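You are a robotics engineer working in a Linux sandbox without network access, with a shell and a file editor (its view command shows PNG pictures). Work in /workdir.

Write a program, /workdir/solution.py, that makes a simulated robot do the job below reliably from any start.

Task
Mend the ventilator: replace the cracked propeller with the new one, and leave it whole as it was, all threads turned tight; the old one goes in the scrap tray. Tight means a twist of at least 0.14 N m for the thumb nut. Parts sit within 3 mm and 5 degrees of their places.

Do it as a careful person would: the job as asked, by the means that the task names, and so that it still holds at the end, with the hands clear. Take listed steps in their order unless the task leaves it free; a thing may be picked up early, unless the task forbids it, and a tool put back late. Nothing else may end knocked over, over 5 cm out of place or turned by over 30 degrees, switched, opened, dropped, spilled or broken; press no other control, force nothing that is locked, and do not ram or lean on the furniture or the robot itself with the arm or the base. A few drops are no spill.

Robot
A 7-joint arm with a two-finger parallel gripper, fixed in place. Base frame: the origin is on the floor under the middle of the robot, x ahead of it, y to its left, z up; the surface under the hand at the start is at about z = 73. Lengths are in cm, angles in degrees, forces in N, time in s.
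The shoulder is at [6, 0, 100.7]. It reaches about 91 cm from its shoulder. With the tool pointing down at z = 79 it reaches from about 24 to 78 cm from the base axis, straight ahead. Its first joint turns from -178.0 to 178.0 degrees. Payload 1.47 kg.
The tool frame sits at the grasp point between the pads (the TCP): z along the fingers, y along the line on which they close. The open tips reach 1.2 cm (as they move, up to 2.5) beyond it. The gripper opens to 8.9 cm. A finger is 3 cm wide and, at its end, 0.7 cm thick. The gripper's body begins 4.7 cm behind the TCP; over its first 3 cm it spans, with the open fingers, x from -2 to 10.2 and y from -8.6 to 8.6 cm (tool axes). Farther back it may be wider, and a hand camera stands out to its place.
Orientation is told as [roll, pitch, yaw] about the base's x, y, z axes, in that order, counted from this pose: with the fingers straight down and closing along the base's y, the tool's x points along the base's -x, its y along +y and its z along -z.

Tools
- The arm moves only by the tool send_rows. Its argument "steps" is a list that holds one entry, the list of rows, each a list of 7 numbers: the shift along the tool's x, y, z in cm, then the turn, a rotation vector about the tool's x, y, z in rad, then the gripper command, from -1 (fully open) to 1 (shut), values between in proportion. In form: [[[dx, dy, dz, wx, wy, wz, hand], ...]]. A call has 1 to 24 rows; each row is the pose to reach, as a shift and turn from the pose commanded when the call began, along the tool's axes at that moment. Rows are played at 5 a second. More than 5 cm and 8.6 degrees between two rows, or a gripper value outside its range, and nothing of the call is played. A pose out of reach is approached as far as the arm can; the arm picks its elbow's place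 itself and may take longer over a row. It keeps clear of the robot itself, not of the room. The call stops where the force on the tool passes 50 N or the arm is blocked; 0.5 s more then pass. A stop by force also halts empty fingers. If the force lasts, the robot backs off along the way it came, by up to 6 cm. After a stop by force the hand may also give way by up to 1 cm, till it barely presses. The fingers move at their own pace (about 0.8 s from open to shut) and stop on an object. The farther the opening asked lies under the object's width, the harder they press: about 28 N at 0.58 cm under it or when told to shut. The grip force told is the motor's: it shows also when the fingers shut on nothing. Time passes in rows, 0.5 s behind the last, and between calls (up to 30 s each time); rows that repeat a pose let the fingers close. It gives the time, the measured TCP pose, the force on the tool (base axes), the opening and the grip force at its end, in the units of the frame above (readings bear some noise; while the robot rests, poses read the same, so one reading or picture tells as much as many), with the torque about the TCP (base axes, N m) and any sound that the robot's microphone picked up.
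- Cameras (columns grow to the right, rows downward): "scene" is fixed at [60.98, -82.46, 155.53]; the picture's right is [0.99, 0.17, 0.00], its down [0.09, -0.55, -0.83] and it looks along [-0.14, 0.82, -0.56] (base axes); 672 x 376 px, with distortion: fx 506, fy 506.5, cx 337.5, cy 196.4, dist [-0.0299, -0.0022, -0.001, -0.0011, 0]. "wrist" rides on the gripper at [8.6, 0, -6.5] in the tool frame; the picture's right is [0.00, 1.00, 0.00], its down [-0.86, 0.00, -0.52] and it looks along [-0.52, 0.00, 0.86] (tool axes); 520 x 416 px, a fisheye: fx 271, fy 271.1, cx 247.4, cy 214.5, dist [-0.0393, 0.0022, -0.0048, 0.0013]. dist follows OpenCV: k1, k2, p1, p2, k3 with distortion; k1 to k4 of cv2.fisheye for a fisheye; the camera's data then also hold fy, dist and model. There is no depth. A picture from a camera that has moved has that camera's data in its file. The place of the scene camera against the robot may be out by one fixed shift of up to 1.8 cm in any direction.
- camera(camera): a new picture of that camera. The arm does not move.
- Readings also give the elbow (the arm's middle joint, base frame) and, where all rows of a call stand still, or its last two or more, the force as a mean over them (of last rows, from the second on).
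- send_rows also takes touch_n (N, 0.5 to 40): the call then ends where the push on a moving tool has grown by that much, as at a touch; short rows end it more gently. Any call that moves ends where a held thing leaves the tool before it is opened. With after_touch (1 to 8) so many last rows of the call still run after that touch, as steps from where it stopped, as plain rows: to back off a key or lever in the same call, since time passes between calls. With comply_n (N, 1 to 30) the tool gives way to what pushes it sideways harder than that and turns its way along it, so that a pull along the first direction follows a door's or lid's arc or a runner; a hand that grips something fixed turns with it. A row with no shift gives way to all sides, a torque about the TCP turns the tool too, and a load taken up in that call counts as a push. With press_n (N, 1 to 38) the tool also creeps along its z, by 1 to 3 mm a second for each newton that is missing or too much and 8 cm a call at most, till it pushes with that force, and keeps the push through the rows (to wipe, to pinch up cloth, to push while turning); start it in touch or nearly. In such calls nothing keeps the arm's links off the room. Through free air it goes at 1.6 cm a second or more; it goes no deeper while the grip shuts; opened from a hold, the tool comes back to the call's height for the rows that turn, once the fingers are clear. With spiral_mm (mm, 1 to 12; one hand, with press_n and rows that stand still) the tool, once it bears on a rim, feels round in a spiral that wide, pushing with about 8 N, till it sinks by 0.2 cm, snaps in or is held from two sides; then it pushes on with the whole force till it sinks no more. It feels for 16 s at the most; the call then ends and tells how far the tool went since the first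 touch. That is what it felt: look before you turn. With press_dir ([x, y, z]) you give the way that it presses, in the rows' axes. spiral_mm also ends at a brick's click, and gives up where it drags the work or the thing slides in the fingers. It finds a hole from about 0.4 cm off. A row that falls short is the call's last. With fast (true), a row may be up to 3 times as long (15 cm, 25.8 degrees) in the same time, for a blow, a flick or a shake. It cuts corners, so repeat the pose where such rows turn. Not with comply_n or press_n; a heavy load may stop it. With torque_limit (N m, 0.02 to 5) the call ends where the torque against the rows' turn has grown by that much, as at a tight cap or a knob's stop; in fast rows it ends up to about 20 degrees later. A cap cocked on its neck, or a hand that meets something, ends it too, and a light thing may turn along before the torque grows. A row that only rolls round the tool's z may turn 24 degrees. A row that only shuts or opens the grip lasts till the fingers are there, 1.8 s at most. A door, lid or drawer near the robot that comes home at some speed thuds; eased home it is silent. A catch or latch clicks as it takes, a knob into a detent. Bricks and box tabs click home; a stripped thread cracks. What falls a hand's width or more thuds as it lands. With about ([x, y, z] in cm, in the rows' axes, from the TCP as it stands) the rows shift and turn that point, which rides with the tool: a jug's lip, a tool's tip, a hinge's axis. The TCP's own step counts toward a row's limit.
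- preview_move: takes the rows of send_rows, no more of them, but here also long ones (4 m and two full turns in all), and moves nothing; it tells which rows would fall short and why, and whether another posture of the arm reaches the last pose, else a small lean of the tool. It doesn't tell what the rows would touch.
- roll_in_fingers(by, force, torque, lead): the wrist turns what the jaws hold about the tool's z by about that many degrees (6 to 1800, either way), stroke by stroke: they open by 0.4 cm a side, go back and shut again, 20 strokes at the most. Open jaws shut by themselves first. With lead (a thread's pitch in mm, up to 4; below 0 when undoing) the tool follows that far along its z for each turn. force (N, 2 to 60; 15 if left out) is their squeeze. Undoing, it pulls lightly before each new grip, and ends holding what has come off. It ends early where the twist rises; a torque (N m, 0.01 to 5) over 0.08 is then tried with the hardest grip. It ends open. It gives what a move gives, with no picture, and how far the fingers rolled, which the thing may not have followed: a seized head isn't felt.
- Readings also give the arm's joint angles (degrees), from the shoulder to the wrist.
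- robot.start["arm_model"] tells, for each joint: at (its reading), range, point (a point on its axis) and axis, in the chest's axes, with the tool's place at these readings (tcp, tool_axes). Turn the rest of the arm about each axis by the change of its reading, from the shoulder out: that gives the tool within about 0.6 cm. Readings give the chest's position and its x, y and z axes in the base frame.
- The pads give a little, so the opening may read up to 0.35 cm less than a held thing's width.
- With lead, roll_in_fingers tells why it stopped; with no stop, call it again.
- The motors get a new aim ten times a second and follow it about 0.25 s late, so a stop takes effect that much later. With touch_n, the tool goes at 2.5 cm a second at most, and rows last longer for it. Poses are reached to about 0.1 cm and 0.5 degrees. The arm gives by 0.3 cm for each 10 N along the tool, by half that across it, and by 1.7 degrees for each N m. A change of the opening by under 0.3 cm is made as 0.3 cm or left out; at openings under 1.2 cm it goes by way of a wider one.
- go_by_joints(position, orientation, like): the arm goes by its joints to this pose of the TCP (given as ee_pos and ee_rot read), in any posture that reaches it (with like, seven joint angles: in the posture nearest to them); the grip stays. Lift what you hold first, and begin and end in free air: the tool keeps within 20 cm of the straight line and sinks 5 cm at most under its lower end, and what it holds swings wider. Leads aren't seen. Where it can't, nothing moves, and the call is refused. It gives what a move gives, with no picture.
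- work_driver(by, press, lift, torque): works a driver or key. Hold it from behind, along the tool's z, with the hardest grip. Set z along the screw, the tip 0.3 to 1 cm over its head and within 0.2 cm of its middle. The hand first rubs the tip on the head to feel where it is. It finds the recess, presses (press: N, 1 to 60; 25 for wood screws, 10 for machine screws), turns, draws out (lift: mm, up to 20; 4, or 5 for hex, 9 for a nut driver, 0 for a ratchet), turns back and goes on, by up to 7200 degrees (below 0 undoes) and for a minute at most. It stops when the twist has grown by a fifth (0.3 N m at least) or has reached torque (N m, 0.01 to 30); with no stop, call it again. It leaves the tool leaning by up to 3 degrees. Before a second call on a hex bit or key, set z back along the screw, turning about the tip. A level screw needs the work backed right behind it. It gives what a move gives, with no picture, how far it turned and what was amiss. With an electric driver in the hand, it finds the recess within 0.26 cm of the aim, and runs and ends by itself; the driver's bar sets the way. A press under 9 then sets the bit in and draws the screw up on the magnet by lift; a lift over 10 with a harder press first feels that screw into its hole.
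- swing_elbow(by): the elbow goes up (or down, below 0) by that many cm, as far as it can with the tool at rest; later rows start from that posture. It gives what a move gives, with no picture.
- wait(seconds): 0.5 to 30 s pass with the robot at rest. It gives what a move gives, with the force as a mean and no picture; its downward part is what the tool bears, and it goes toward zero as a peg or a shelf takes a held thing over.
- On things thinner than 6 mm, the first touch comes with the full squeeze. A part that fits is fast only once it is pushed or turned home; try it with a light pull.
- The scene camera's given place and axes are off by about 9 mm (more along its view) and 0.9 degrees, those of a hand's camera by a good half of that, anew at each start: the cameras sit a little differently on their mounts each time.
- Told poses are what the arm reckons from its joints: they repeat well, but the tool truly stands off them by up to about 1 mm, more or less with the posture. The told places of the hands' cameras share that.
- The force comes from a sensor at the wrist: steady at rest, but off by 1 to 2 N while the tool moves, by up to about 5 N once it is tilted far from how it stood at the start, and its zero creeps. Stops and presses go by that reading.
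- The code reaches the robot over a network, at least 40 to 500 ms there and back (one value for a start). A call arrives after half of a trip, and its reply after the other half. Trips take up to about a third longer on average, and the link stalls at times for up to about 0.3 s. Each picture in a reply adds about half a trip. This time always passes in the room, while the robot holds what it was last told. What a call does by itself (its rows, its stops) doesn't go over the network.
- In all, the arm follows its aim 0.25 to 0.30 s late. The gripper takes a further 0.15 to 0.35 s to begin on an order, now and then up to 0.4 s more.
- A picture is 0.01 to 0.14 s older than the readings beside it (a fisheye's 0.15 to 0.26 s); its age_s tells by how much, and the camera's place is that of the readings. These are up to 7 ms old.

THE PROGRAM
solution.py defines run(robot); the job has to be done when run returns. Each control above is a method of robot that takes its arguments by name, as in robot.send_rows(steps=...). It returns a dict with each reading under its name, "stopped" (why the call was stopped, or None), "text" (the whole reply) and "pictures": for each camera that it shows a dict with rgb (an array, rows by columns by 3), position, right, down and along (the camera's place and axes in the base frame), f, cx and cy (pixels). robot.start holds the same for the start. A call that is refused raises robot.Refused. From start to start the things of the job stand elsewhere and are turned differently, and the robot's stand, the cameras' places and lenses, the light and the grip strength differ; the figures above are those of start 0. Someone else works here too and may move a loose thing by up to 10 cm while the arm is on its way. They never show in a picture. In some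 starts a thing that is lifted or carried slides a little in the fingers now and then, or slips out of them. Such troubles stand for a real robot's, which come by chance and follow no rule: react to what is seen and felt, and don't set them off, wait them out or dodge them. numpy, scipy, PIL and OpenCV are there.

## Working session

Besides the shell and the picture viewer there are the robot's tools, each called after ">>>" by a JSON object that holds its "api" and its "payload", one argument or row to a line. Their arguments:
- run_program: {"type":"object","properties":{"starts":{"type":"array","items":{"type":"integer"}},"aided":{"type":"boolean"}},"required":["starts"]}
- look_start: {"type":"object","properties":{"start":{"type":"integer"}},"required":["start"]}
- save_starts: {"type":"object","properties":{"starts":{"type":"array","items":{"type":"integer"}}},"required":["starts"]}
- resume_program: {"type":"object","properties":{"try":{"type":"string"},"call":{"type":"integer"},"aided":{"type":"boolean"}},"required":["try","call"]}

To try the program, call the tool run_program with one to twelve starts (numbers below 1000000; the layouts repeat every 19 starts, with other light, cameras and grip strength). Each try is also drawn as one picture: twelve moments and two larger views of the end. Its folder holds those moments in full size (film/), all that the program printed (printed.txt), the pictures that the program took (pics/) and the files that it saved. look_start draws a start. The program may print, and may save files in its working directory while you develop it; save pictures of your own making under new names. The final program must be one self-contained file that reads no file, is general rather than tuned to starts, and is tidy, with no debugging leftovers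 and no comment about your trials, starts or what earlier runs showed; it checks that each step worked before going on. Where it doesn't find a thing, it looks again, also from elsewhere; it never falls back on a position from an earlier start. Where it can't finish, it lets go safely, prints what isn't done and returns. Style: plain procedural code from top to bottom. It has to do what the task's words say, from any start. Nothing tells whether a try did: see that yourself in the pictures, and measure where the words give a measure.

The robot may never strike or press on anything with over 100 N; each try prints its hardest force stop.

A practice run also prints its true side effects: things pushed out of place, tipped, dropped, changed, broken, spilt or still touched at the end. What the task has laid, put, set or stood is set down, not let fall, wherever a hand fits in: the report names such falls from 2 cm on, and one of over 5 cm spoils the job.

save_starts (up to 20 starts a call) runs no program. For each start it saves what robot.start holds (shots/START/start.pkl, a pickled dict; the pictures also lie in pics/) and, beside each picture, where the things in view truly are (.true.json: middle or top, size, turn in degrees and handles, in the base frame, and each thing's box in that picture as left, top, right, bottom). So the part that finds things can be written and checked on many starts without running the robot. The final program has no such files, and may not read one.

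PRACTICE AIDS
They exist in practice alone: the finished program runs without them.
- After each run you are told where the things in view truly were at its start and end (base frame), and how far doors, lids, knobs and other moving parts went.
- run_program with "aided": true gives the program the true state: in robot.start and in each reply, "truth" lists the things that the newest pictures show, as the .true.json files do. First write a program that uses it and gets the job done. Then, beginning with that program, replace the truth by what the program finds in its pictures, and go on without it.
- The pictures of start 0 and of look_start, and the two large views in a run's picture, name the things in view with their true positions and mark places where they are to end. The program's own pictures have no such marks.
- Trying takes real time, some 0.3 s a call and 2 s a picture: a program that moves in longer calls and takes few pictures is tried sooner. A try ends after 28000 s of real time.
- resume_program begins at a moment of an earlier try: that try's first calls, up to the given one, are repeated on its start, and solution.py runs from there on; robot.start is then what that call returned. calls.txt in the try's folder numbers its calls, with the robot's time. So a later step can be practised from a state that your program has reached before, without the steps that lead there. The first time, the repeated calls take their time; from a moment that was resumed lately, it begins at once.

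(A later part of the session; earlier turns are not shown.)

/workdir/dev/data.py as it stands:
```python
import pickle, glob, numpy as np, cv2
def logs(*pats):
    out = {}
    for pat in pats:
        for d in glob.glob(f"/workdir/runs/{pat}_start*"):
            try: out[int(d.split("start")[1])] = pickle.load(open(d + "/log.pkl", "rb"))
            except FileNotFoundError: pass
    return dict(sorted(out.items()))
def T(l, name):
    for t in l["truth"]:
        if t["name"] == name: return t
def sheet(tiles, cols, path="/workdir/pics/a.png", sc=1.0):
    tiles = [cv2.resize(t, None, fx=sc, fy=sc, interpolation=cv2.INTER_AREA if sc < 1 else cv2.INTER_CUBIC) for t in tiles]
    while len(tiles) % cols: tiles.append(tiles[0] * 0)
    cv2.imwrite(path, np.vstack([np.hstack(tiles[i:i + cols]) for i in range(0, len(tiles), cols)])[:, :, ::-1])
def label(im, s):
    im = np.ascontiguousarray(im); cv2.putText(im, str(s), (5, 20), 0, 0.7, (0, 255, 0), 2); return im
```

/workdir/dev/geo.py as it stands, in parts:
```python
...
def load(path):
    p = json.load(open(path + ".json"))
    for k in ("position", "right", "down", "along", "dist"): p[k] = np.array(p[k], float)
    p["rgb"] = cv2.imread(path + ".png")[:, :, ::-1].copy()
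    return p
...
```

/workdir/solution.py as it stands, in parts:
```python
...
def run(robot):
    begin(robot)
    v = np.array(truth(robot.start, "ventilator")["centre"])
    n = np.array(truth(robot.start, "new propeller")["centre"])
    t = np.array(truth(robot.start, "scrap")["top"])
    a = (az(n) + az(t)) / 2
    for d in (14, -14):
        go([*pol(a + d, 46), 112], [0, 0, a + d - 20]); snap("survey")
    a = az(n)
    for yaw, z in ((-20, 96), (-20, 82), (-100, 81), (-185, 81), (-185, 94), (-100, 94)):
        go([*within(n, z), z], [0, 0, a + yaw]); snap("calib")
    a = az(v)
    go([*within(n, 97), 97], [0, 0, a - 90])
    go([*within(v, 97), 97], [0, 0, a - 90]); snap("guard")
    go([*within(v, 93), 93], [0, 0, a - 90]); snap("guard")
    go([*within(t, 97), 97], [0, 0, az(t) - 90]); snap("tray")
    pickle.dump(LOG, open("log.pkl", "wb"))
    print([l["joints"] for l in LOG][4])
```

View /workdir/pics/a.png

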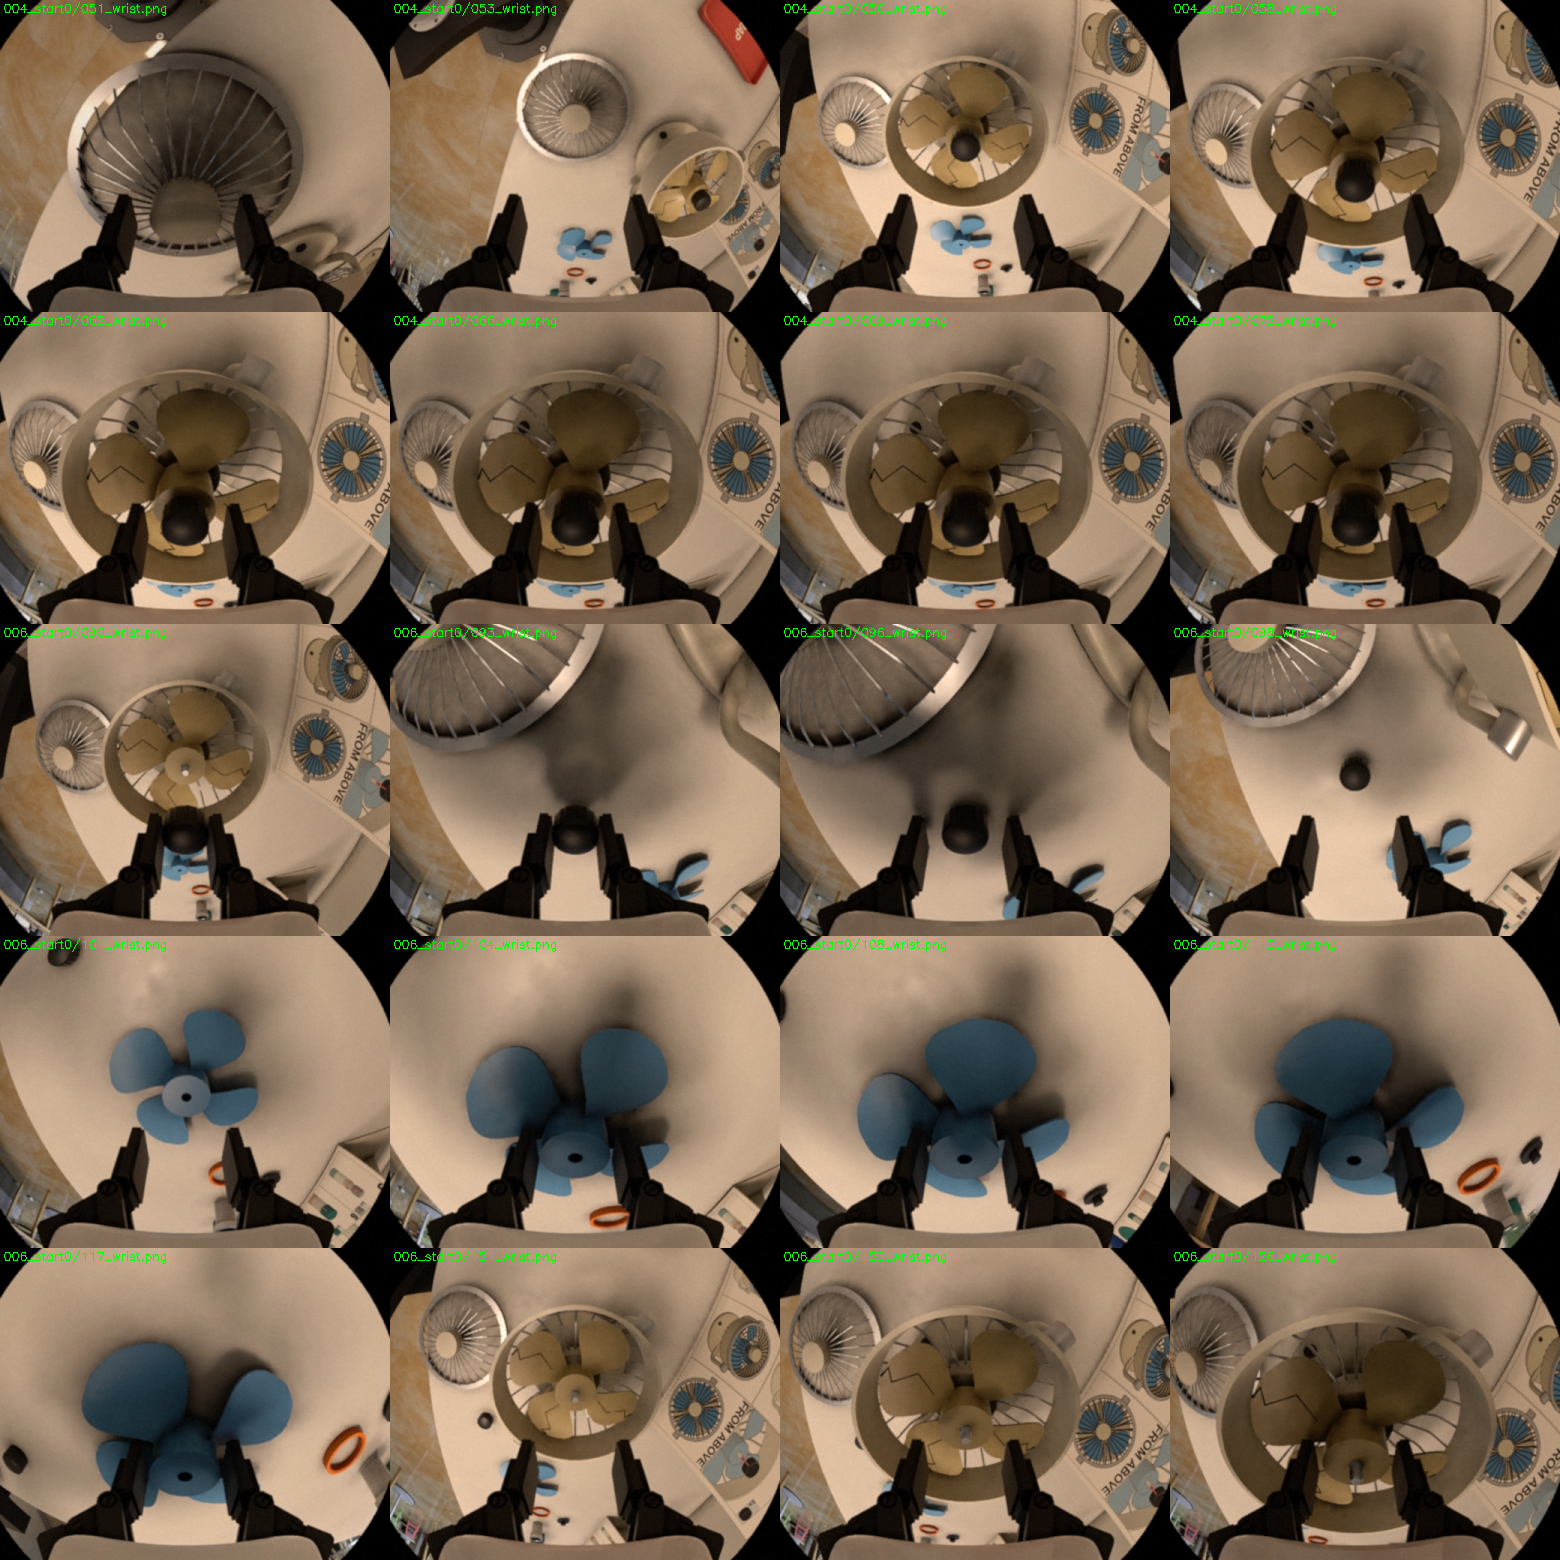

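```bash
cd /workdir; cat dev/e8.py; grep -h "^roll\|^press\|^touch" runs/005_start0/printed.txt runs/009_start0/printed.txt runs/010_start0/printed.txt | cut -c1-700 | head -16; python3 - <<'E'
import pickle
s=pickle.load(open('/workdir/shots/0/start.pkl','rb'))
print({k:v for k,v in s.items() if k not in('pictures','text')})
E
```

```text
def fine(p, rpy):
    for _ in range(3):
        sync(); r = move(p, rpy)
        if np.linalg.norm(S["p"] - p) < 0.04: break
    return r
def brief(tag, r): print(tag, r["ee_pos"], r["ee_rot"], r.get("mean force", r["contact_force"]), r["ft_torque"], r["finger_gap"], str(r["stopped"])[:30], r.get("heard"), "heard" in r["text"])
def run(robot):
    begin(robot, 0.0); wait(); sync()
    v = np.array([51.2, 29.4]); g = [37.1, 15.0]
    move([*v, 87.95], [0, 0, -100]);grip(6.5)
    move([*v, 97], [0, 0, -60]); move([*g, 97], [0, 0, 0]); move([*g, 81], [0, 0, 0]); fine([*g, 78.2], [0, 0, 0])
    brief("g", grip(0)); move([*g, 95], [0, 0, 0], step=2); move([*v, 95], [0, 0, 0]); brief("m", fine([*v, 92.5], [0, 0, 0])); print(truth(cam(), "wire guard"))
    brief("touch", move([*v, 89.5], [0, 0, 0], step=0.2, touch_n=3)); print(truth(cam(), "wire guard"))
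    for f in (10, 20, 26, 32, 37):
        brief("press %d" % f, send([[0, 0, 0, 0, 0, 0, 1]] * 8, press_n=f, comply_n=3))
    print(truth(cam(), "wire guard"))
    for k in range(14):
        brief("pull", send([[0, 0, -0.15, 0, 0, 0, 1]]))
        if "heard" in S["r"]["text"]: break
    print(truth(cam(), "wire guard"))
roll | time: 231.3 | ee_pos: [51.17, 29.38, 88.54] | ee_rot: [-0.1, 0.4, -49.9] | contact_force: [-0.1, 0.0, -0.5] | mean force: [-0.07, 0.04, -0.48] | ft_torque: [0.0, -0.02, 0.0] | finger_gap: 4.48 | grip_force: 0.1 | fingers rolled: -360.0 | strokes: 4 | err [0. 0. 0.]
roll | time: 267.4 | ee_pos: [51.18, 29.4, 88.77] | ee_rot: [-0.6, 0.7, -49.9] | contact_force: [0.0, 0.2, -0.2] | mean force: [0.26, 0.18, -0.27] | ft_torque: [-0.04, 0.01, 0.01] | finger_gap: 4.48 | grip_force: 0.1 | fingers rolled: -360.0 | strokes: 4 | err [0. 0. 0.]
roll | time: 301.5 | ee_pos: [51.26, 29.37, 89.44] | ee_rot: [-0.8, 0.7, -49.6] | contact_force: [0.2, -0.3, -0.2] | ft_torque: [0.04, 0.02, 0.01] | finger_gap: 2.96 | grip_force: 27.8 | fingers rolled: -360.0 | strokes: 4 | stopped: it has come off its thread and is still held | err [0. 0. 0.]
touch | time: 449.4 | ee_pos: [51.17, 29.38, 88.91] | ee_rot: [0.0, -0.4, -30.6] | contact_force: [0.2, -0.5, 0.3] | ft_torque: [0.01, 0.05, 0.01] | finger_gap: 2.96 | grip_force: 27.8 | allow: [290.0, -90.0] | stopped in row 9: the force on the tool changed by as much as was asked; the commanded pose now lies on the row's line, as far along as the tool got | err [0. 0. 0.]
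press | time: 451.8 | ee_pos: [51.18, 29.39, 88.91] | ee_rot: [-0.2, -0.4, -30.7] | contact_force: [-1.6, -3.3, 5.8] | mean force: [-1.51, -3.11, 4.87] | ft_torque: [-0.12, 0.19, 0.03] | finger_gap: 2.96 | grip_force: 27.3 | allow: [300.0, -90.0] | err [0. 0. 0.]
roll | time: 495.9 | ee_pos: [51.16, 29.36, 88.58] | ee_rot: [0.2, 0.8, 148.9] | contact_force: [-0.1, -1.1, 0.0] | mean force: [-0.14, -0.83, -0.08] | ft_torque: [0.16, -0.02, 0.01] | finger_gap: 4.44 | grip_force: 0.0 | fingers rolled: 720.0 | strokes: 5 | err [0. 0. 0.]
roll | time: 550.0 | ee_pos: [51.18, 29.37, 88.25] | ee_rot: [0.6, 1.1, 148.9] | contact_force: [0.0, -0.6, -0.3] | mean force: [-0.06, -0.59, -0.16] | ft_torque: [0.08, -0.01, 0.01] | finger_gap: 4.44 | grip_force: 0.0 | fingers rolled: 720.0 | strokes: 6 | err [0. 0. 0.]
roll | time: 612.8 | ee_pos: [51.13, 29.38, 87.96] | ee_rot: [1.3, -0.1, -149.8] | contact_force: [0.1, -0.7, -0.6] | mean force: [0.16, -0.76, -0.52] | ft_torque: [0.1, 0.01, 0.01] | finger_gap: 4.44 | grip_force: 0.1 | fingers rolled: 677.0 | strokes: 7 | stopped: the twist at the wrist rose to the torque asked for | err [0. 0. 0.]
touch [51.24, 29.38, 90.6] [-0.1, 0.0, -0.2] [0.0, -0.4, 0.0] [0.08, 0.0, 0.0] 4.32 stopped in row 12: the force on the tool changed by as much as was asked; the commanded pose now lies on the row's line, as far along as the tool got None
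{'stopped': None, 'time': 0.0, 'ee_pos': [37.41, 11.56, 111.7], 'ee_rot': [-0.1, 0.1, 0.0], 'contact_force': [0.0, -0.1, 0.0], 'ft_torque': [0.02, 0.0, 0.01], 'finger_gap': 8.88, 'grip_force': 0.0, 'joint angles': [68.8, -34.2, -33.0, 116.8, -17.9, 92.9, -140.3], 'elbow': [4.01, -13.01, 127.4], 'chest position': [-0.0, -0.0, 100.7], 'chest axes': [[1.0, 0.0002, 0.0], [-0.0002, 1.0, 0.0], [0.0, 0.0, 1.0]], 'arm_model': {'at': [68.76, -34.24, -33.0, 116.81, -17.93, 92.9, -140.33], 'range': [[-175.0, 175.0], [-116.0, 118.0], [-175.0, 175.0], [-3.0, 181.0], [-175.0, 175.0], [-95.0, 178.0], [-175.0, 175.0]], 'point': [[6.0, 0.0, 0.0], [6.0, 0.0, 0.0], [0.03, -15.37, 24.22], [4.01, -13.01, 26.7], [31.6, 6.76, 35.73], [31.6, 6.76, 35.73], [37.44, 11.58, 26.01]], 'axis': [[0.0, 0.0, 1.0], [-0.9321, 0.3623, 0.0], [-0.2038, -0.5245, 0.8267], [-0.6187, 0.7234, 0.3064], [0.7691, 0.6372, 0.0484], [-0.6379, 0.7701, -0.0012], [-0.001, -0.0023, -1.0]], 'slides': [False, False, False, False, False, False, False], 'tcp': [37.42, 11.55, 11.03], 'tool_axes': [[-1.0, 0.0005, 0.001], [0.0005, 1.0, -0.0023], [-0.001, -0.0023, -1.0]]}}
```

```bash
cd /workdir; df -h . | tail -1; python3 - <<'E'
import sys; sys.path.insert(0,'/workdir/dev')
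from data import *
L=logs('012','013')
for s in (0,1,3,10,12,17): 
    for k in (0,4,9,10): print(s,k,L[s][k]['joints'])
E
ls runs/013_start17; ls runs/013_start17/pics | head -8; cat runs/013_start17/pics/000_wrist.json; head -5 runs/013_start17/calls.txt | cut -c1-300
python3 - <<'E'
import cv2,numpy as np
a=[cv2.imread(f'/workdir/runs/007_start0/pics/{n}_wrist.png') for n in ('147','149','158','160','162','165')]
cv2.imwrite('/workdir/pics/a.png',np.vstack([np.hstack(a[:3]),np.hstack(a[3:])]))
E
```

```text
/dev/vda        252G  1.8G   80G   3% /
0 0 [82.3, -2.8, -31.0, 94.5, -1.5, 88.1, -158.8]
0 4 [35.6, 54.3, -46.7, 78.1, 40.8, 64.9, -100.7]
0 9 [75.5, 21.2, -48.3, 103.9, 17.7, 62.8, -102.4]
0 10 [95.6, 24.3, -34.9, 89.1, 14.4, 71.1, -99.3]
1 0 [48.3, -2.7, 3.8, 94.8, 0.2, 87.9, -160.1]
1 4 [21.1, 62.7, -24.1, 49.6, 22.7, 71.3, -88.5]
1 9 [51.2, 9.8, -23.1, 112.0, 4.6, 58.9, -93.2]
1 10 [68.0, 0.5, -1.9, 115.9, 0.0, 63.8, -90.2]
3 0 [132.5, -12.2, -73.1, 94.6, -11.7, 89.0, -150.6]
3 4 [159.4, -48.3, -136.7, 86.2, -36.1, 60.2, -59.3]
3 9 [163.4, -44.2, -109.2, 91.2, -43.0, 75.9, -64.2]
3 10 [175.3, -52.3, -91.7, 94.2, -52.6, 85.6, -57.5]
10 0 [56.7, -2.8, -2.2, 94.9, 0.0, 87.8, -159.9]
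10 4 [39.9, 40.2, -34.4, 94.4, 26.7, 53.8, -96.2]
10 9 [63.7, 6.5, -28.2, 116.4, 3.6, 58.3, -92.8]
10 10 [77.9, 1.7, -9.0, 114.4, -0.1, 63.5, -89.7]
12 0 [119.5, -5.5, -60.4, 94.8, -4.7, 88.0, -156.0]
12 4 [155.8, -35.8, -136.7, 105.8, -31.5, 50.7, -59.0]
12 9 [158.6, -32.1, -104.4, 107.7, -34.0, 67.7, -66.3]
12 10 [175.8, -49.8, -90.2, 100.4, -50.5, 83.0, -56.4]
17 0 [78.1, -2.7, -13.8, 94.8, -0.6, 87.8, -159.7]
17 4 [42.1, 65.3, -36.2, 49.1, 34.1, 73.8, -92.0]
17 9 [63.4, 52.5, -33.6, 50.7, 26.3, 82.5, -100.1]
17 10 [97.8, 30.3, -33.5, 80.3, 16.8, 74.3, -99.6]
calls.txt
film
film.png
log.pkl
pics
printed.txt
solution.py
000_scene.json
000_scene.png
000_wrist.json
000_wrist.png
002_wrist.json
002_wrist.png
004_wrist.json
004_wrist.png
{"position": [1.28, 38.44, 117.12], "right": [-0.0023, 1.0, 0.0018], "down": [0.8553, 0.001, 0.5182], "along": [0.5182, 0.0027, -0.8553], "f": 271.0, "cx": 247.4, "cy": 214.5, "fy": 271.1, "dist": [-0.0393, 0.0022, -0.0048, 0.0013], "model": "fisheye", "age_s": 0.228}1 2.1 s send_rows
2 2.3 s camera
3 4.5 s send_rows
4 4.8 s camera
5 7.2 s send_rows
```

View /workdir/pics/a.png

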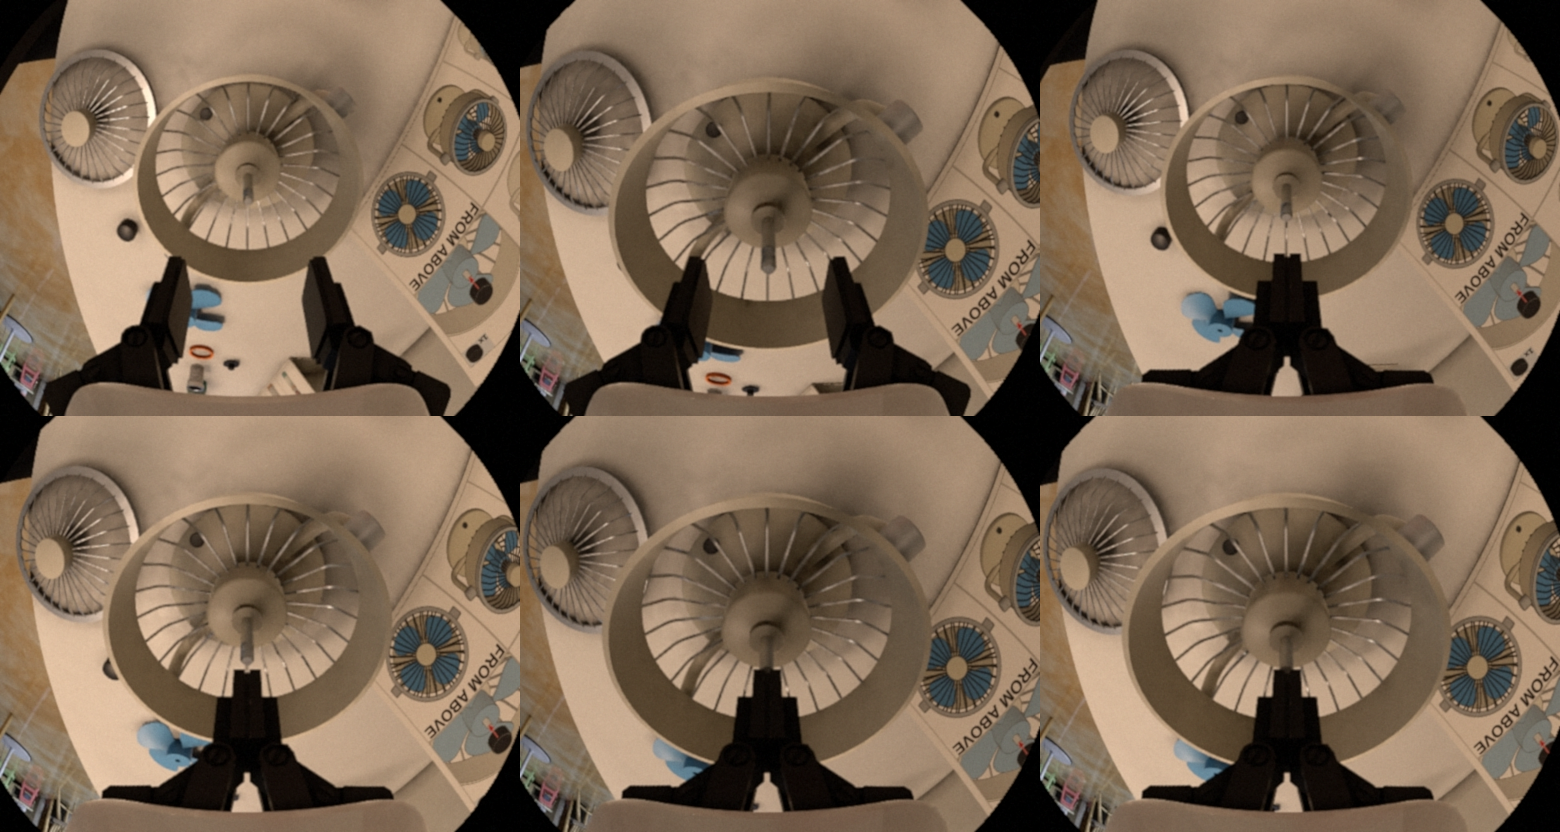

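```bash
mkdir -p /workdir/src; cd /workdir; cat > dev/hook.py <<'E'


# ---- development hook ----
import pickle as _pickle, inspect as _inspect
_real_run = run
class _Spy:
    def __init__(self, robot):
        self._r = robot; self.start = robot.start; self.Refused = robot.Refused; self.log = []; self.n = 0
        self.f = open("trace.txt", "w"); self.last = robot.start; self.truth = robot.start.get("truth")
    def __getattr__(self, name):
        def call(**kw):
            self.n += 1
            where = "/".join(f.function for f in _inspect.stack(0)[1:8][::-1] if f.function not in ("run", "<module>", "call", "send") and "solution" in f.filename)
            try: r = getattr(self._r, name)(**kw)
            except self._r.Refused as e:
                self.f.write(f"{self.n} {where} {name} REFUSED {e}\n"); self.f.flush(); raise
            if "ee_pos" in r:
                self.last = r
                a = {k: v for k, v in kw.items() if k != "steps"}
                if "steps" in kw: a["n"] = len(kw["steps"][0]); a["d"] = np.round(kw["steps"][0][-1][:3], 2).tolist()
                extra = [l for l in r["text"].split("\n") if not l.startswith(("time", "ee_", "contact_f", "ft_t", "finger_g", "grip_f", "joint", "elbow", "chest", "mean f"))]
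                self.f.write(f"{self.n} t{r['time']} {where} {name if name != 'send_rows' else ''} {a} -> {r['ee_pos']} {r['ee_rot']} F{r.get('mean force', r['contact_force'])} T{r['ft_torque']} g{r['finger_gap']} j7={r['joint angles'][6]} {' | '.join(extra)[:200]}\n")
            elif name == "camera":
                self.truth = r.get("truth")
                self.log.append(dict(n=self.n, tag=where, pos=self.last["ee_pos"], rot=self.last["ee_rot"], gap=self.last["finger_gap"], truth=self.truth, joints=self.last["joint angles"]))
                t = "; ".join(f"{t['name'].split()[0]} {t.get('centre')} {t['yaw']} {t.get('tilt')}" for t in (self.truth or []) if t["name"] != "scrap")
                self.f.write(f"{self.n} {where} CAM {t}\n")
                _pickle.dump(self.log, open("log.pkl", "wb"))
            self.f.flush()
            return r
        return call
def run(robot):
    spy = _Spy(robot)
    try: _real_run(spy)
    finally: spy.f.close()
E
cat > dev/a1.py <<'E'
import numpy as np, cv2
from scipy.spatial.transform import Rotation as Rot
TABLE = 73.0
DOWN = np.diag([-1.0, 1.0, -1.0])
arm = {}
class Trouble(Exception): pass
def note(reply):
    arm["reply"] = reply
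    arm["p"] = np.array(reply["ee_pos"], float)
    arm["R"] = Rot.from_euler("xyz", reply["ee_rot"], degrees=True).as_matrix() @ DOWN
    heading = np.degrees(np.arctan2(-arm["R"][0, 1], arm["R"][1, 1]))
    middle = bearing(arm["p"]) - 170
    arm["yaw"] = middle + (heading - middle + 180) % 360 - 180
    return reply
def bearing(p):
    return np.degrees(np.arctan2(p[1] - arm["shoulder"][1], p[0] - arm["shoulder"][0]))
def unit(a): return np.array([np.cos(np.radians(a)), np.sin(np.radians(a))])
def distance(a, b): return np.linalg.norm(np.asarray(a)[..., :2] - np.asarray(b)[..., :2], axis=-1)
def reach(z): return 7.0 + np.sqrt(64.0 ** 2 - (z - 76) ** 2)
def within_reach(xy, z):
    return np.append(arm["shoulder"][:2] + unit(bearing(xy)) * min(reach(z) - 0.5, distance(xy, arm["shoulder"])), z)
def attitude(yaw, lean=0.0):
    return Rot.from_euler("YZ"[::-1], [yaw, -lean], degrees=True).as_matrix() @ DOWN
def send(rows, **options):
    return note(arm["robot"].send_rows(steps=[[[*map(float, row), arm["hand"]] for row in rows]], **options))
def rows_to(p, R, step):
    shift = arm["R"].T @ (p - arm["p"]); turn = Rot.from_matrix(arm["R"].T @ R).as_rotvec()
    count = max(1, int(np.ceil(max(np.linalg.norm(shift) / step, np.degrees(np.linalg.norm(turn)) / 8.2))))
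    return [np.append(shift, turn) * k / count for k in range(1, count + 1)]
def move(p, yaw=None, lean=0.0, step=4.0, exact=0.3, **options):
    p = np.array(p, float); yaw = arm["yaw"] if yaw is None else yaw
    tries = 0
    while tries < 4:
        share = min(1, 160 / max(abs(yaw - arm["yaw"]), 1), 22 * step / max(np.linalg.norm(p - arm["p"]), 1e-6))
        rows = rows_to(arm["p"] + share * (p - arm["p"]), attitude(arm["yaw"] + share * (yaw - arm["yaw"]), lean), step)
        reply = send(rows + rows[-1:], **options)
        if reply["stopped"]: return reply
        tries += share == 1
        askew = np.degrees(Rot.from_matrix(arm["R"].T @ attitude(yaw, lean)).magnitude())
        if np.linalg.norm(p - arm["p"]) < exact and askew < 0.4 + 3 * exact: break
    return reply
def grip(gap):
    arm["hand"] = float(np.clip(1 - 2 * gap / 8.9, -1, 1))
    return send([np.zeros(6)])
def still(n, **options): return send([np.zeros(6)] * n, **options)
def look():
    r = arm["robot"].camera(camera="wrist"); arm["truth"] = {**arm.get("truth", {}), **{t["name"]: t for t in r["truth"]}}; return r
def tc(name): return np.array(arm["truth"][name]["centre"], float)
PARK = {0:([50.6,6.6],[36,19]),1:([57.8,2.6],[41,11]),2:([64.6,-5],[51.8,7]),3:([67.8,-8.6],[42,12]),4:([70.6,-4.2],[50,13]),5:([51.4,20.2],[37,31]),6:([72.6,.6],[49,16.2]),7:([66.2,20.6],[63,-4]),8:([73,-1.4],[41.8,22.6]),9:([44.6,21.8],[57,8]),10:([72.2,-6.6],[51,6.2]),11:([72.2,7.8],[45,29]),12:([65.8,-6.6],[43,10]),13:([71,9.8],[55.8,13.8]),14:([71.4,-13],[46.6,7.8]),15:([65.8,-6.6],[41,11]),16:([59.8,-.2],[43,10]),17:([52.6,27.8],[64,15]),18:([73,5.4],[48,25])}
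VENT = __VENT__
P = {"wire guard": (4.32, 6.5, 4.4, 0.8), "thumb nut": (2.96, 4.8, 2.1, 0.9), "cracked propeller": (4.2, 5.6, 3.2, 1.08), "new propeller": (4.2, 5.6, 3.2, 1.08)}
def held(name): return abs(arm["reply"]["finger_gap"] - P[name][0]) < 0.5
def rise(z=94):
    move(within_reach(arm["p"], z), step=2.5)
def clear_yaw(xy, wanted):
    v = tc("ventilator"); a = bearing(xy)
    ys = a + np.arange(-330, -19, 5.0)
    room = np.array([distance(np.array(xy[:2]) - 10 * unit(y), v) for y in ys]) - 14
    return ys[np.argmax(np.minimum(room, 2) * 100 - np.abs(ys - wanted))]
def take(name, yaw, lean=0.0):
    w, o, h, up = P[name]
    for attempt in range(4):
        grip(o)
        move(within_reach(tc(name), 94), yaw); look()
        c = tc(name); z = c[2] + h / 2 + up
        if z < 84: move(within_reach(c, z + 7), yaw); look(); c = tc(name)
        if np.linalg.norm(c[:2] - arm["p"][:2]) > 1: move([*c[:2], z + 5], yaw, lean, exact=0.1); look(); c = tc(name)
        move([*c[:2], z + 2.8], yaw, lean, exact=0.08); look()
        move([*c[:2], z], yaw, lean, step=0.5, exact=0.1, touch_n=3); look()
        grip(0); look()
        if not held(name): print("missed", name); grip(o); rise(); continue
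        if z > 84 and name == "wire guard":
            for k in range(30):
                r = send([[0, 0, -0.15, 0, 0, 0]])
                if r.get("heard") or arm["p"][2] > z + 1.3 or not held(name): break
            look()
        move(arm["p"] + [0, 0, 4.8 if name == "cracked propeller" else 1.5], yaw, lean, step=0.5)
        look()
        if held(name): move(within_reach(arm["p"], 94), yaw, lean, step=2); look()
        if held(name): return
        print("lost", name, attempt); grip(o); rise(); look()
    raise Trouble("take " + name)
def carry(name, xy, yaw, lean=0.0):
    move([*xy[:2], 94], yaw, lean, step=3); look()
    if not held(name): raise Trouble("dropped " + name)
def set_down(name, xy, floor, yaw, lean=0.0):
    w, o, h, up = P[name]
    carry(name, xy, yaw, lean)
    z = floor + h + up
    move([*xy[:2], z + 2], yaw, lean, step=3); look()
    move([*xy[:2], z - 0.6], yaw, lean, step=0.2, touch_n=2); look()
    grip(o); look(); move(arm["p"] + [0, 0, 7], yaw, lean, step=2); look(); rise(); look()
def aim(name, z, yaw):
    v = tc("ventilator")
    for _ in range(2):
        d = tc(name)[:2] - arm["p"][:2]
        move([*(v[:2] - d * (np.abs(d) > 0.12)), z], yaw, step=2, exact=0.06); look()
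    return arm["p"][:2].copy()
def run(robot):
    arm.update(robot=robot, hand=-1.0, shoulder=np.array([6, 0, 100.7])); note(robot.start)
    arm["truth"] = {t["name"]: t for t in robot.start["truth"]}
    layout = min(VENT, key=lambda s: distance(VENT[s], tc("ventilator")))
    gp, npk = PARK[layout]
    a = bearing(arm["p"])
    try:
        p = arm["shoulder"][:2] + 44 * unit(25)
        note(robot.go_by_joints(position=[*map(float, p), 112], orientation=[0, 0, 5], like=[25, -5, 0, 92, 0, 90, -160]))
    except robot.Refused as e: print("refused", e)
    print(arm["reply"]["joint angles"])
    look(); move([*(arm["shoulder"][:2] + 44 * unit(58)), 112], 38); look()
    n = tc("new propeller")
    for yaw, z in ((-20, 96), (-20, 84), (-110, 84), (-200, 84), (-200, 94), (-110, 94)):
        move(within_reach(n, z), bearing(n) + yaw); look(); n = tc("new propeller")
    try:
        v = tc("ventilator"); yv = bearing(v) - 90
        take("wire guard", yv)
        yg = clear_yaw(gp, bearing(gp) - 90)
        set_down("wire guard", gp, TABLE, yg)
        v = tc("ventilator")
        grip(4.8); move([*v[:2], 94], yv); look()
        yu = bearing(v) - 300
        move([*v[:2], 94], yu); look(); move([*tc("ventilator")[:2], 91], yu, exact=0.08); look()
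        v = tc("ventilator"); move([*v[:2], 87.95], yu, step=0.5, exact=0.08, touch_n=3); look()
        for k in range(8):
            r = note(robot.roll_in_fingers(by=-720, force=25, lead=-1.25))
            if r["stopped"] and "come off" in r["stopped"]: break
            arm["hand"] = 1 - 2 * r["finger_gap"] / 8.9
            move([*v[:2], arm["p"][2]], exact=0.06); look()
        arm["hand"] = 1.0; look()
        move(arm["p"] + [0, 0, 1.5], step=0.5); look(); rise(); look()
        yn = clear_yaw(npk, bearing(npk) - 90)
        set_down("thumb nut", npk, TABLE, yn)
        t = tc("scrap tray"); move(within_reach(t, 94), bearing(t) - 90); look()
        old_yaw = arm["truth"]["cracked propeller"]["yaw"]
        yo = yv + (old_yaw + 56 - yv + 45) % 90 - 45
        take("cracked propeller", yo)
        set_down("cracked propeller", tc("scrap tray"), TABLE + 0.4, clear_yaw(t, bearing(t) - 90))
        move([*tc("ventilator")[:2], 94], yo); look()
        n = tc("new propeller")
        if distance(n, arm["shoulder"]) > reach(78):
            take("new propeller", bearing(n) - 180, -15)
            n = within_reach(n, 96); set_down("new propeller", n, TABLE, bearing(n) - 180, -15); n = tc("new propeller")
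        by = arm["truth"]["new propeller"]["yaw"] + 56
        c = clear_yaw(n, bearing(n) - 90)
        ys = [y for y in by + 90 * np.arange(-8, 8) if -340 < y - bearing(n) < -12 and distance(n[:2] - 10 * unit(y), tc("ventilator")) > 14.5]
        take("new propeller", min(ys, key=lambda y: abs(y - c)))
        carry("new propeller", tc("ventilator"), yo)
        xy = aim("new propeller", 91.6, yo)
        move([*xy, 85.5], yo, step=0.25, touch_n=3); look()
        still(5, press_n=8, spiral_mm=4); look()
        still(4, press_n=1, comply_n=2)
        grip(5.6); look(); rise(); look()
        take("thumb nut", clear_yaw(tc("thumb nut"), yn))
        yt = bearing(v) - 30
        carry("thumb nut", tc("ventilator"), yt)
        xy = aim("thumb nut", 90.6, yt)
        move([*xy, 87.5], yt, step=0.2, touch_n=2); look()
        still(5, press_n=5); look()
        for k in range(6):
            r = note(robot.roll_in_fingers(by=720, force=25, lead=1.25, torque=0.25))
            arm["hand"] = 1 - 2 * r["finger_gap"] / 8.9
            move([*xy, arm["p"][2]], exact=0.06); look()
            if r["stopped"]: break
        move(arm["p"], min(max(arm["yaw"], bearing(v) - 300), bearing(v) - 40)); grip(0)
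        for k in range(6):
            r = send([[0, 0, 0, 0, 0, np.radians(0.7)]] * 2)
            if abs(r["ft_torque"][2]) > 0.2: break
        grip(4.8); rise(); move([*v[:2], 94], yv); look()
        take("wire guard", yg)
        carry("wire guard", tc("ventilator"), yv)
        xy = aim("wire guard", 92.5, yv)
        move([*xy, 89.5], yv, step=0.2, touch_n=3); look()
        for f in (10, 18, 25, 31, 35, 38):
            if still(8, press_n=f, comply_n=3).get("heard"): break
        look()
        for k in range(3): still(8, press_n=1, comply_n=2)
        grip(6.5); look(); rise(); look()
    except Trouble as e:
        print("TROUBLE", e); grip(6.5); rise(); look()
    move([*(arm["shoulder"][:2] + 44 * unit(bearing(arm["p"]))), 108]); look()
E
python3 - <<'E'
import sys; sys.path.insert(0,'/workdir/dev')
from data import *
L=logs('012','013')
V={s:T(l[8],'ventilator')['centre'][:2] for s,l in L.items()}
open('/workdir/solution.py','w').write(open('/workdir/dev/a1.py').read().replace('__VENT__',repr(V))+open('/workdir/dev/hook.py').read())
import numpy as np
from scipy.spatial.transform import Rotation as Rot
R=Rot.from_euler("ZY",[0,15],degrees=True).as_matrix()@np.diag([-1.,1,-1]); print(R[:,2])
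R=Rot.from_euler("ZY",[-180,15],degrees=True).as_matrix()@np.diag([-1.,1,-1]); print(R[:,2],R[:,0])
E
```

```text
[-0.25881905  0.         -0.96592583]
[ 2.58819045e-01  3.16961915e-17 -9.65925826e-01] [9.65925826e-01 1.18291797e-16 2.58819045e-01]
```

>>> {"api": "run_program", "payload": {
  "starts": [1,3,5,7,10,12,16,17],
  "aided": true
}}

```text
start 1: the program ran to its end; ended at 635 s after 252 calls; force stops 0; side effects: none; picture: runs/014_start1/film.png
truly, at the start (base frame, cm): ventilator middle [50.2, 24.9, 79.6], turned -47.0 degrees; new propeller middle [76.8, 13.0, 74.6], turned -132.0 degrees; thumb nut middle [50.2, 24.9, 86.1], turned -47.0 degrees; wire guard middle [50.2, 24.9, 87.5], turned -47.0 degrees; cracked propeller middle [50.2, 24.9, 83.4], turned -47.0 degrees; scrap top [25.2, 43.2, 73.4], turned -42.0 degrees; scrap tray middle [25.2, 43.2, 74.2], turned -42.0 degrees
truly, at the end (base frame, cm): ventilator middle [50.2, 24.9, 79.6], turned -47.0 degrees; new propeller middle [50.2, 24.9, 83.4], turned -147.0 degrees; thumb nut middle [50.2, 24.9, 86.1], turned 45.0 degrees; wire guard middle [50.2, 24.9, 87.5], turned -47.0 degrees; cracked propeller middle [25.3, 43.2, 75.0], turned 8.0 degrees; scrap top [25.2, 43.2, 73.4], turned -42.0 degrees; ventilator leaflet middle [62.0, 51.5, 86.3], turned -62.0 degrees; scrap tray middle [25.2, 43.2, 74.2], turned -42.0 degrees
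[25.7, -6.5, -0.5, 98.9, -0.1, 87.7, -159.9]

start 3: the program ran to its end; ended at 660 s after 254 calls; force stops 0; side effects: none; picture: runs/014_start3/film.png
truly, at the start (base frame, cm): ventilator middle [53.8, 32.5, 79.6], turned -40.0 degrees; new propeller middle [66.9, 12.0, 74.6], turned 20.0 degrees; thumb nut middle [53.8, 32.5, 86.1], turned -40.0 degrees; wire guard middle [53.8, 32.5, 87.5], turned -40.0 degrees; cracked propeller middle [53.8, 32.5, 83.4], turned -40.0 degrees; scrap top [32.5, 49.3, 73.4], turned -12.0 degrees
truly, at the end (base frame, cm): ventilator middle [53.8, 32.5, 79.6], turned -40.0 degrees; new propeller middle [53.8, 32.5, 83.4], turned 41.0 degrees; thumb nut middle [53.8, 32.5, 86.1], turned 48.0 degrees; wire guard middle [53.8, 32.5, 87.5], turned -40.0 degrees; cracked propeller middle [32.5, 49.3, 75.0], turned 6.0 degrees; scrap top [32.5, 49.3, 73.4], turned -12.0 degrees; scrap tray middle [32.5, 49.3, 74.2], turned -12.0 degrees
[25.6, -6.7, -0.4, 99.2, -0.3, 87.4, -159.7]
missed new propeller

start 5: the program ran to its end; ended at 704 s after 236 calls; force stops 0; side effects: none; picture: runs/014_start5/film.png
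truly, at the start (base frame, cm): ventilator middle [58.1, 41.6, 79.6], turned -47.0 degrees; new propeller middle [66.8, 8.7, 74.6], turned -34.0 degrees; thumb nut middle [58.1, 41.6, 86.1], turned -47.0 degrees; wire guard middle [58.1, 41.6, 87.5], turned -47.0 degrees; cracked propeller middle [58.1, 41.6, 83.4], turned -47.0 degrees; scrap top [28.5, 47.6, 73.4], turned -31.0 degrees; scrap tray middle [28.5, 47.6, 74.2], turned -31.0 degrees
truly, at the end (base frame, cm): ventilator middle [58.1, 41.6, 79.6], turned -47.0 degrees; new propeller middle [58.0, 41.6, 83.4], turned -47.0 degrees; thumb nut middle [58.1, 41.6, 86.1], turned 45.0 degrees; wire guard middle [58.1, 41.6, 87.5], turned -47.0 degrees; cracked propeller middle [28.6, 47.6, 75.0], turned 9.0 degrees; scrap top [28.5, 47.6, 73.4], turned -31.0 degrees; scrap tray middle [28.5, 47.6, 74.2], turned -31.0 degrees
[24.8, -6.8, 0.3, 99.2, -0.1, 87.5, -160.0]

start 7: the program did not end by itself; ended at 28891 s after 28205 calls; force stops 0; side effects: df nut is still touched; picture: runs/014_start7/film.png
truly, at the start (base frame, cm): ventilator middle [46.3, 33.2, 79.6], turned -46.0 degrees; new propeller middle [55.4, 7.8, 74.6], turned -171.0 degrees; thumb nut middle [46.3, 33.2, 86.1], turned -46.0 degrees; wire guard middle [46.3, 33.2, 87.5], turned -46.0 degrees; cracked propeller middle [46.3, 33.2, 83.4], turned -46.0 degrees; scrap top [25.7, 47.9, 73.4], turned -23.0 degrees
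truly, at the end (base frame, cm): ventilator middle [46.2, 33.2, 79.6], turned -46.0 degrees; new propeller middle [55.4, 7.8, 74.6], turned -171.0 degrees; thumb nut middle [48.0, 29.1, 92.1], turned 122.0 degrees; wire guard middle [66.2, 20.7, 75.2], turned -67.0 degrees; cracked propeller middle [46.2, 33.2, 83.4], turned -46.0 degrees; scrap top [25.7, 47.9, 73.4], turned -23.0 degrees; ventilator leaflet middle [63.3, 57.1, 86.3], turned -37.0 degrees; scrap tray middle [25.7, 47.9, 74.2], turned -23.0 degrees
[24.5, -6.4, 0.4, 98.8, 0.2, 87.7, -159.8]

start 10: the program ran to its end; ended at 634 s after 243 calls; force stops 0; side effects: none; picture: runs/014_start10/film.png
truly, at the start (base frame, cm): ventilator middle [45.2, 29.0, 79.6], turned -48.0 degrees; new propeller middle [64.5, 12.4, 74.6], turned 80.0 degrees; thumb nut middle [45.2, 29.0, 86.1], turned -48.0 degrees; wire guard middle [45.2, 29.0, 87.5], turned -48.0 degrees; cracked propeller middle [45.2, 29.0, 83.4], turned -48.0 degrees; scrap top [23.3, 44.7, 73.4], turned -27.0 degrees; scrap tray middle [23.3, 44.7, 74.2], turned -27.0 degrees
truly, at the end (base frame, cm): ventilator middle [45.2, 29.0, 79.6], turned -48.0 degrees; new propeller middle [45.1, 29.0, 83.4], turned 41.0 degrees; thumb nut middle [45.2, 29.0, 86.1], turned 45.0 degrees; wire guard middle [45.2, 29.0, 87.5], turned -48.0 degrees; cracked propeller middle [23.4, 44.8, 75.0], turned 12.0 degrees; scrap top [23.3, 44.7, 73.4], turned -27.0 degrees; scrap tray middle [23.3, 44.7, 74.2], turned -27.0 degrees
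[29.2, -6.6, -3.8, 99.1, -0.4, 87.6, -159.4]

start 12: the program ran to its end; ended at 651 s after 250 calls; force stops 0; side effects: none; picture: runs/014_start12/film.png
truly, at the start (base frame, cm): ventilator middle [44.2, 35.0, 79.6], turned -40.0 degrees; new propeller middle [60.1, 13.1, 74.6], turned 92.0 degrees; thumb nut middle [44.2, 35.0, 86.1], turned -40.0 degrees; wire guard middle [44.2, 35.0, 87.5], turned -40.0 degrees; cracked propeller middle [44.2, 35.0, 83.4], turned -40.0 degrees; scrap top [25.5, 52.1, 73.4], turned -47.0 degrees; seal ring middle [80.6, 1.4, 73.5], turned -135.0 degrees
truly, at the end (base frame, cm): ventilator middle [44.2, 35.0, 79.6], turned -40.0 degrees; new propeller middle [44.2, 34.9, 83.4], turned 48.0 degrees; thumb nut middle [44.2, 35.0, 86.1], turned 45.0 degrees; wire guard middle [44.2, 35.0, 87.5], turned -40.0 degrees; cracked propeller middle [25.6, 52.1, 75.0], turned 13.0 degrees; scrap top [25.5, 52.1, 73.4], turned -47.0 degrees; scrap tray middle [25.5, 52.1, 74.2], turned -47.0 degrees; ventilator leaflet middle [55.8, 59.9, 86.3], turned -38.0 degrees
[25.1, -6.8, 0.0, 99.3, -0.1, 87.3, -160.0]
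missed wire guard

start 16: the program ran to its end; ended at 591 s after 237 calls; force stops 0; side effects: none; picture: runs/014_start16/film.png
truly, at the start (base frame, cm): ventilator middle [38.5, 39.5, 79.6], turned -57.0 degrees; new propeller middle [52.3, 19.0, 74.6], turned 126.0 degrees; thumb nut middle [38.5, 39.5, 86.1], turned -57.0 degrees; wire guard middle [38.5, 39.5, 87.5], turned -57.0 degrees; cracked propeller middle [38.5, 39.5, 83.4], turned -57.0 degrees; scrap top [22.9, 61.0, 73.4], turned -46.0 degrees
truly, at the end (base frame, cm): ventilator middle [38.5, 39.5, 79.6], turned -57.0 degrees; new propeller middle [38.5, 39.5, 83.4], turned -151.0 degrees; thumb nut middle [38.5, 39.5, 86.1], turned 33.0 degrees; wire guard middle [38.5, 39.5, 87.5], turned -58.0 degrees; cracked propeller middle [22.9, 61.0, 75.0], turned -72.0 degrees; scrap top [22.9, 61.0, 73.4], turned -46.0 degrees
[32.1, -6.7, -6.5, 99.1, -0.8, 87.6, -159.2]

start 17: the program ran to its end; ended at 686 s after 264 calls; force stops 0; side effects: none; picture: runs/014_start17/film.png
truly, at the start (base frame, cm): ventilator middle [52.3, 51.3, 79.6], turned -31.0 degrees; new propeller middle [74.7, 34.3, 74.6], turned 88.0 degrees; thumb nut middle [52.3, 51.3, 86.1], turned -31.0 degrees; wire guard middle [52.3, 51.3, 87.5], turned -31.0 degrees; cracked propeller middle [52.3, 51.3, 83.4], turned -31.0 degrees; scrap top [23.4, 57.9, 73.4], turned -52.0 degrees; scrap tray middle [23.4, 57.9, 74.2], turned -52.0 degrees
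truly, at the end (base frame, cm): ventilator middle [52.1, 51.3, 79.6], turned -29.0 degrees; new propeller middle [52.1, 51.3, 83.4], turned 48.0 degrees; thumb nut middle [52.1, 51.3, 86.1], turned 61.0 degrees; wire guard middle [52.1, 51.3, 87.5], turned -31.0 degrees; cracked propeller middle [23.3, 58.0, 75.0], turned 16.0 degrees; scrap top [23.4, 57.9, 73.4], turned -52.0 degrees; scrap tray middle [23.4, 57.9, 74.2], turned -52.0 degrees
[26.4, -6.7, -1.2, 99.2, -0.2, 87.4, -159.7]
```

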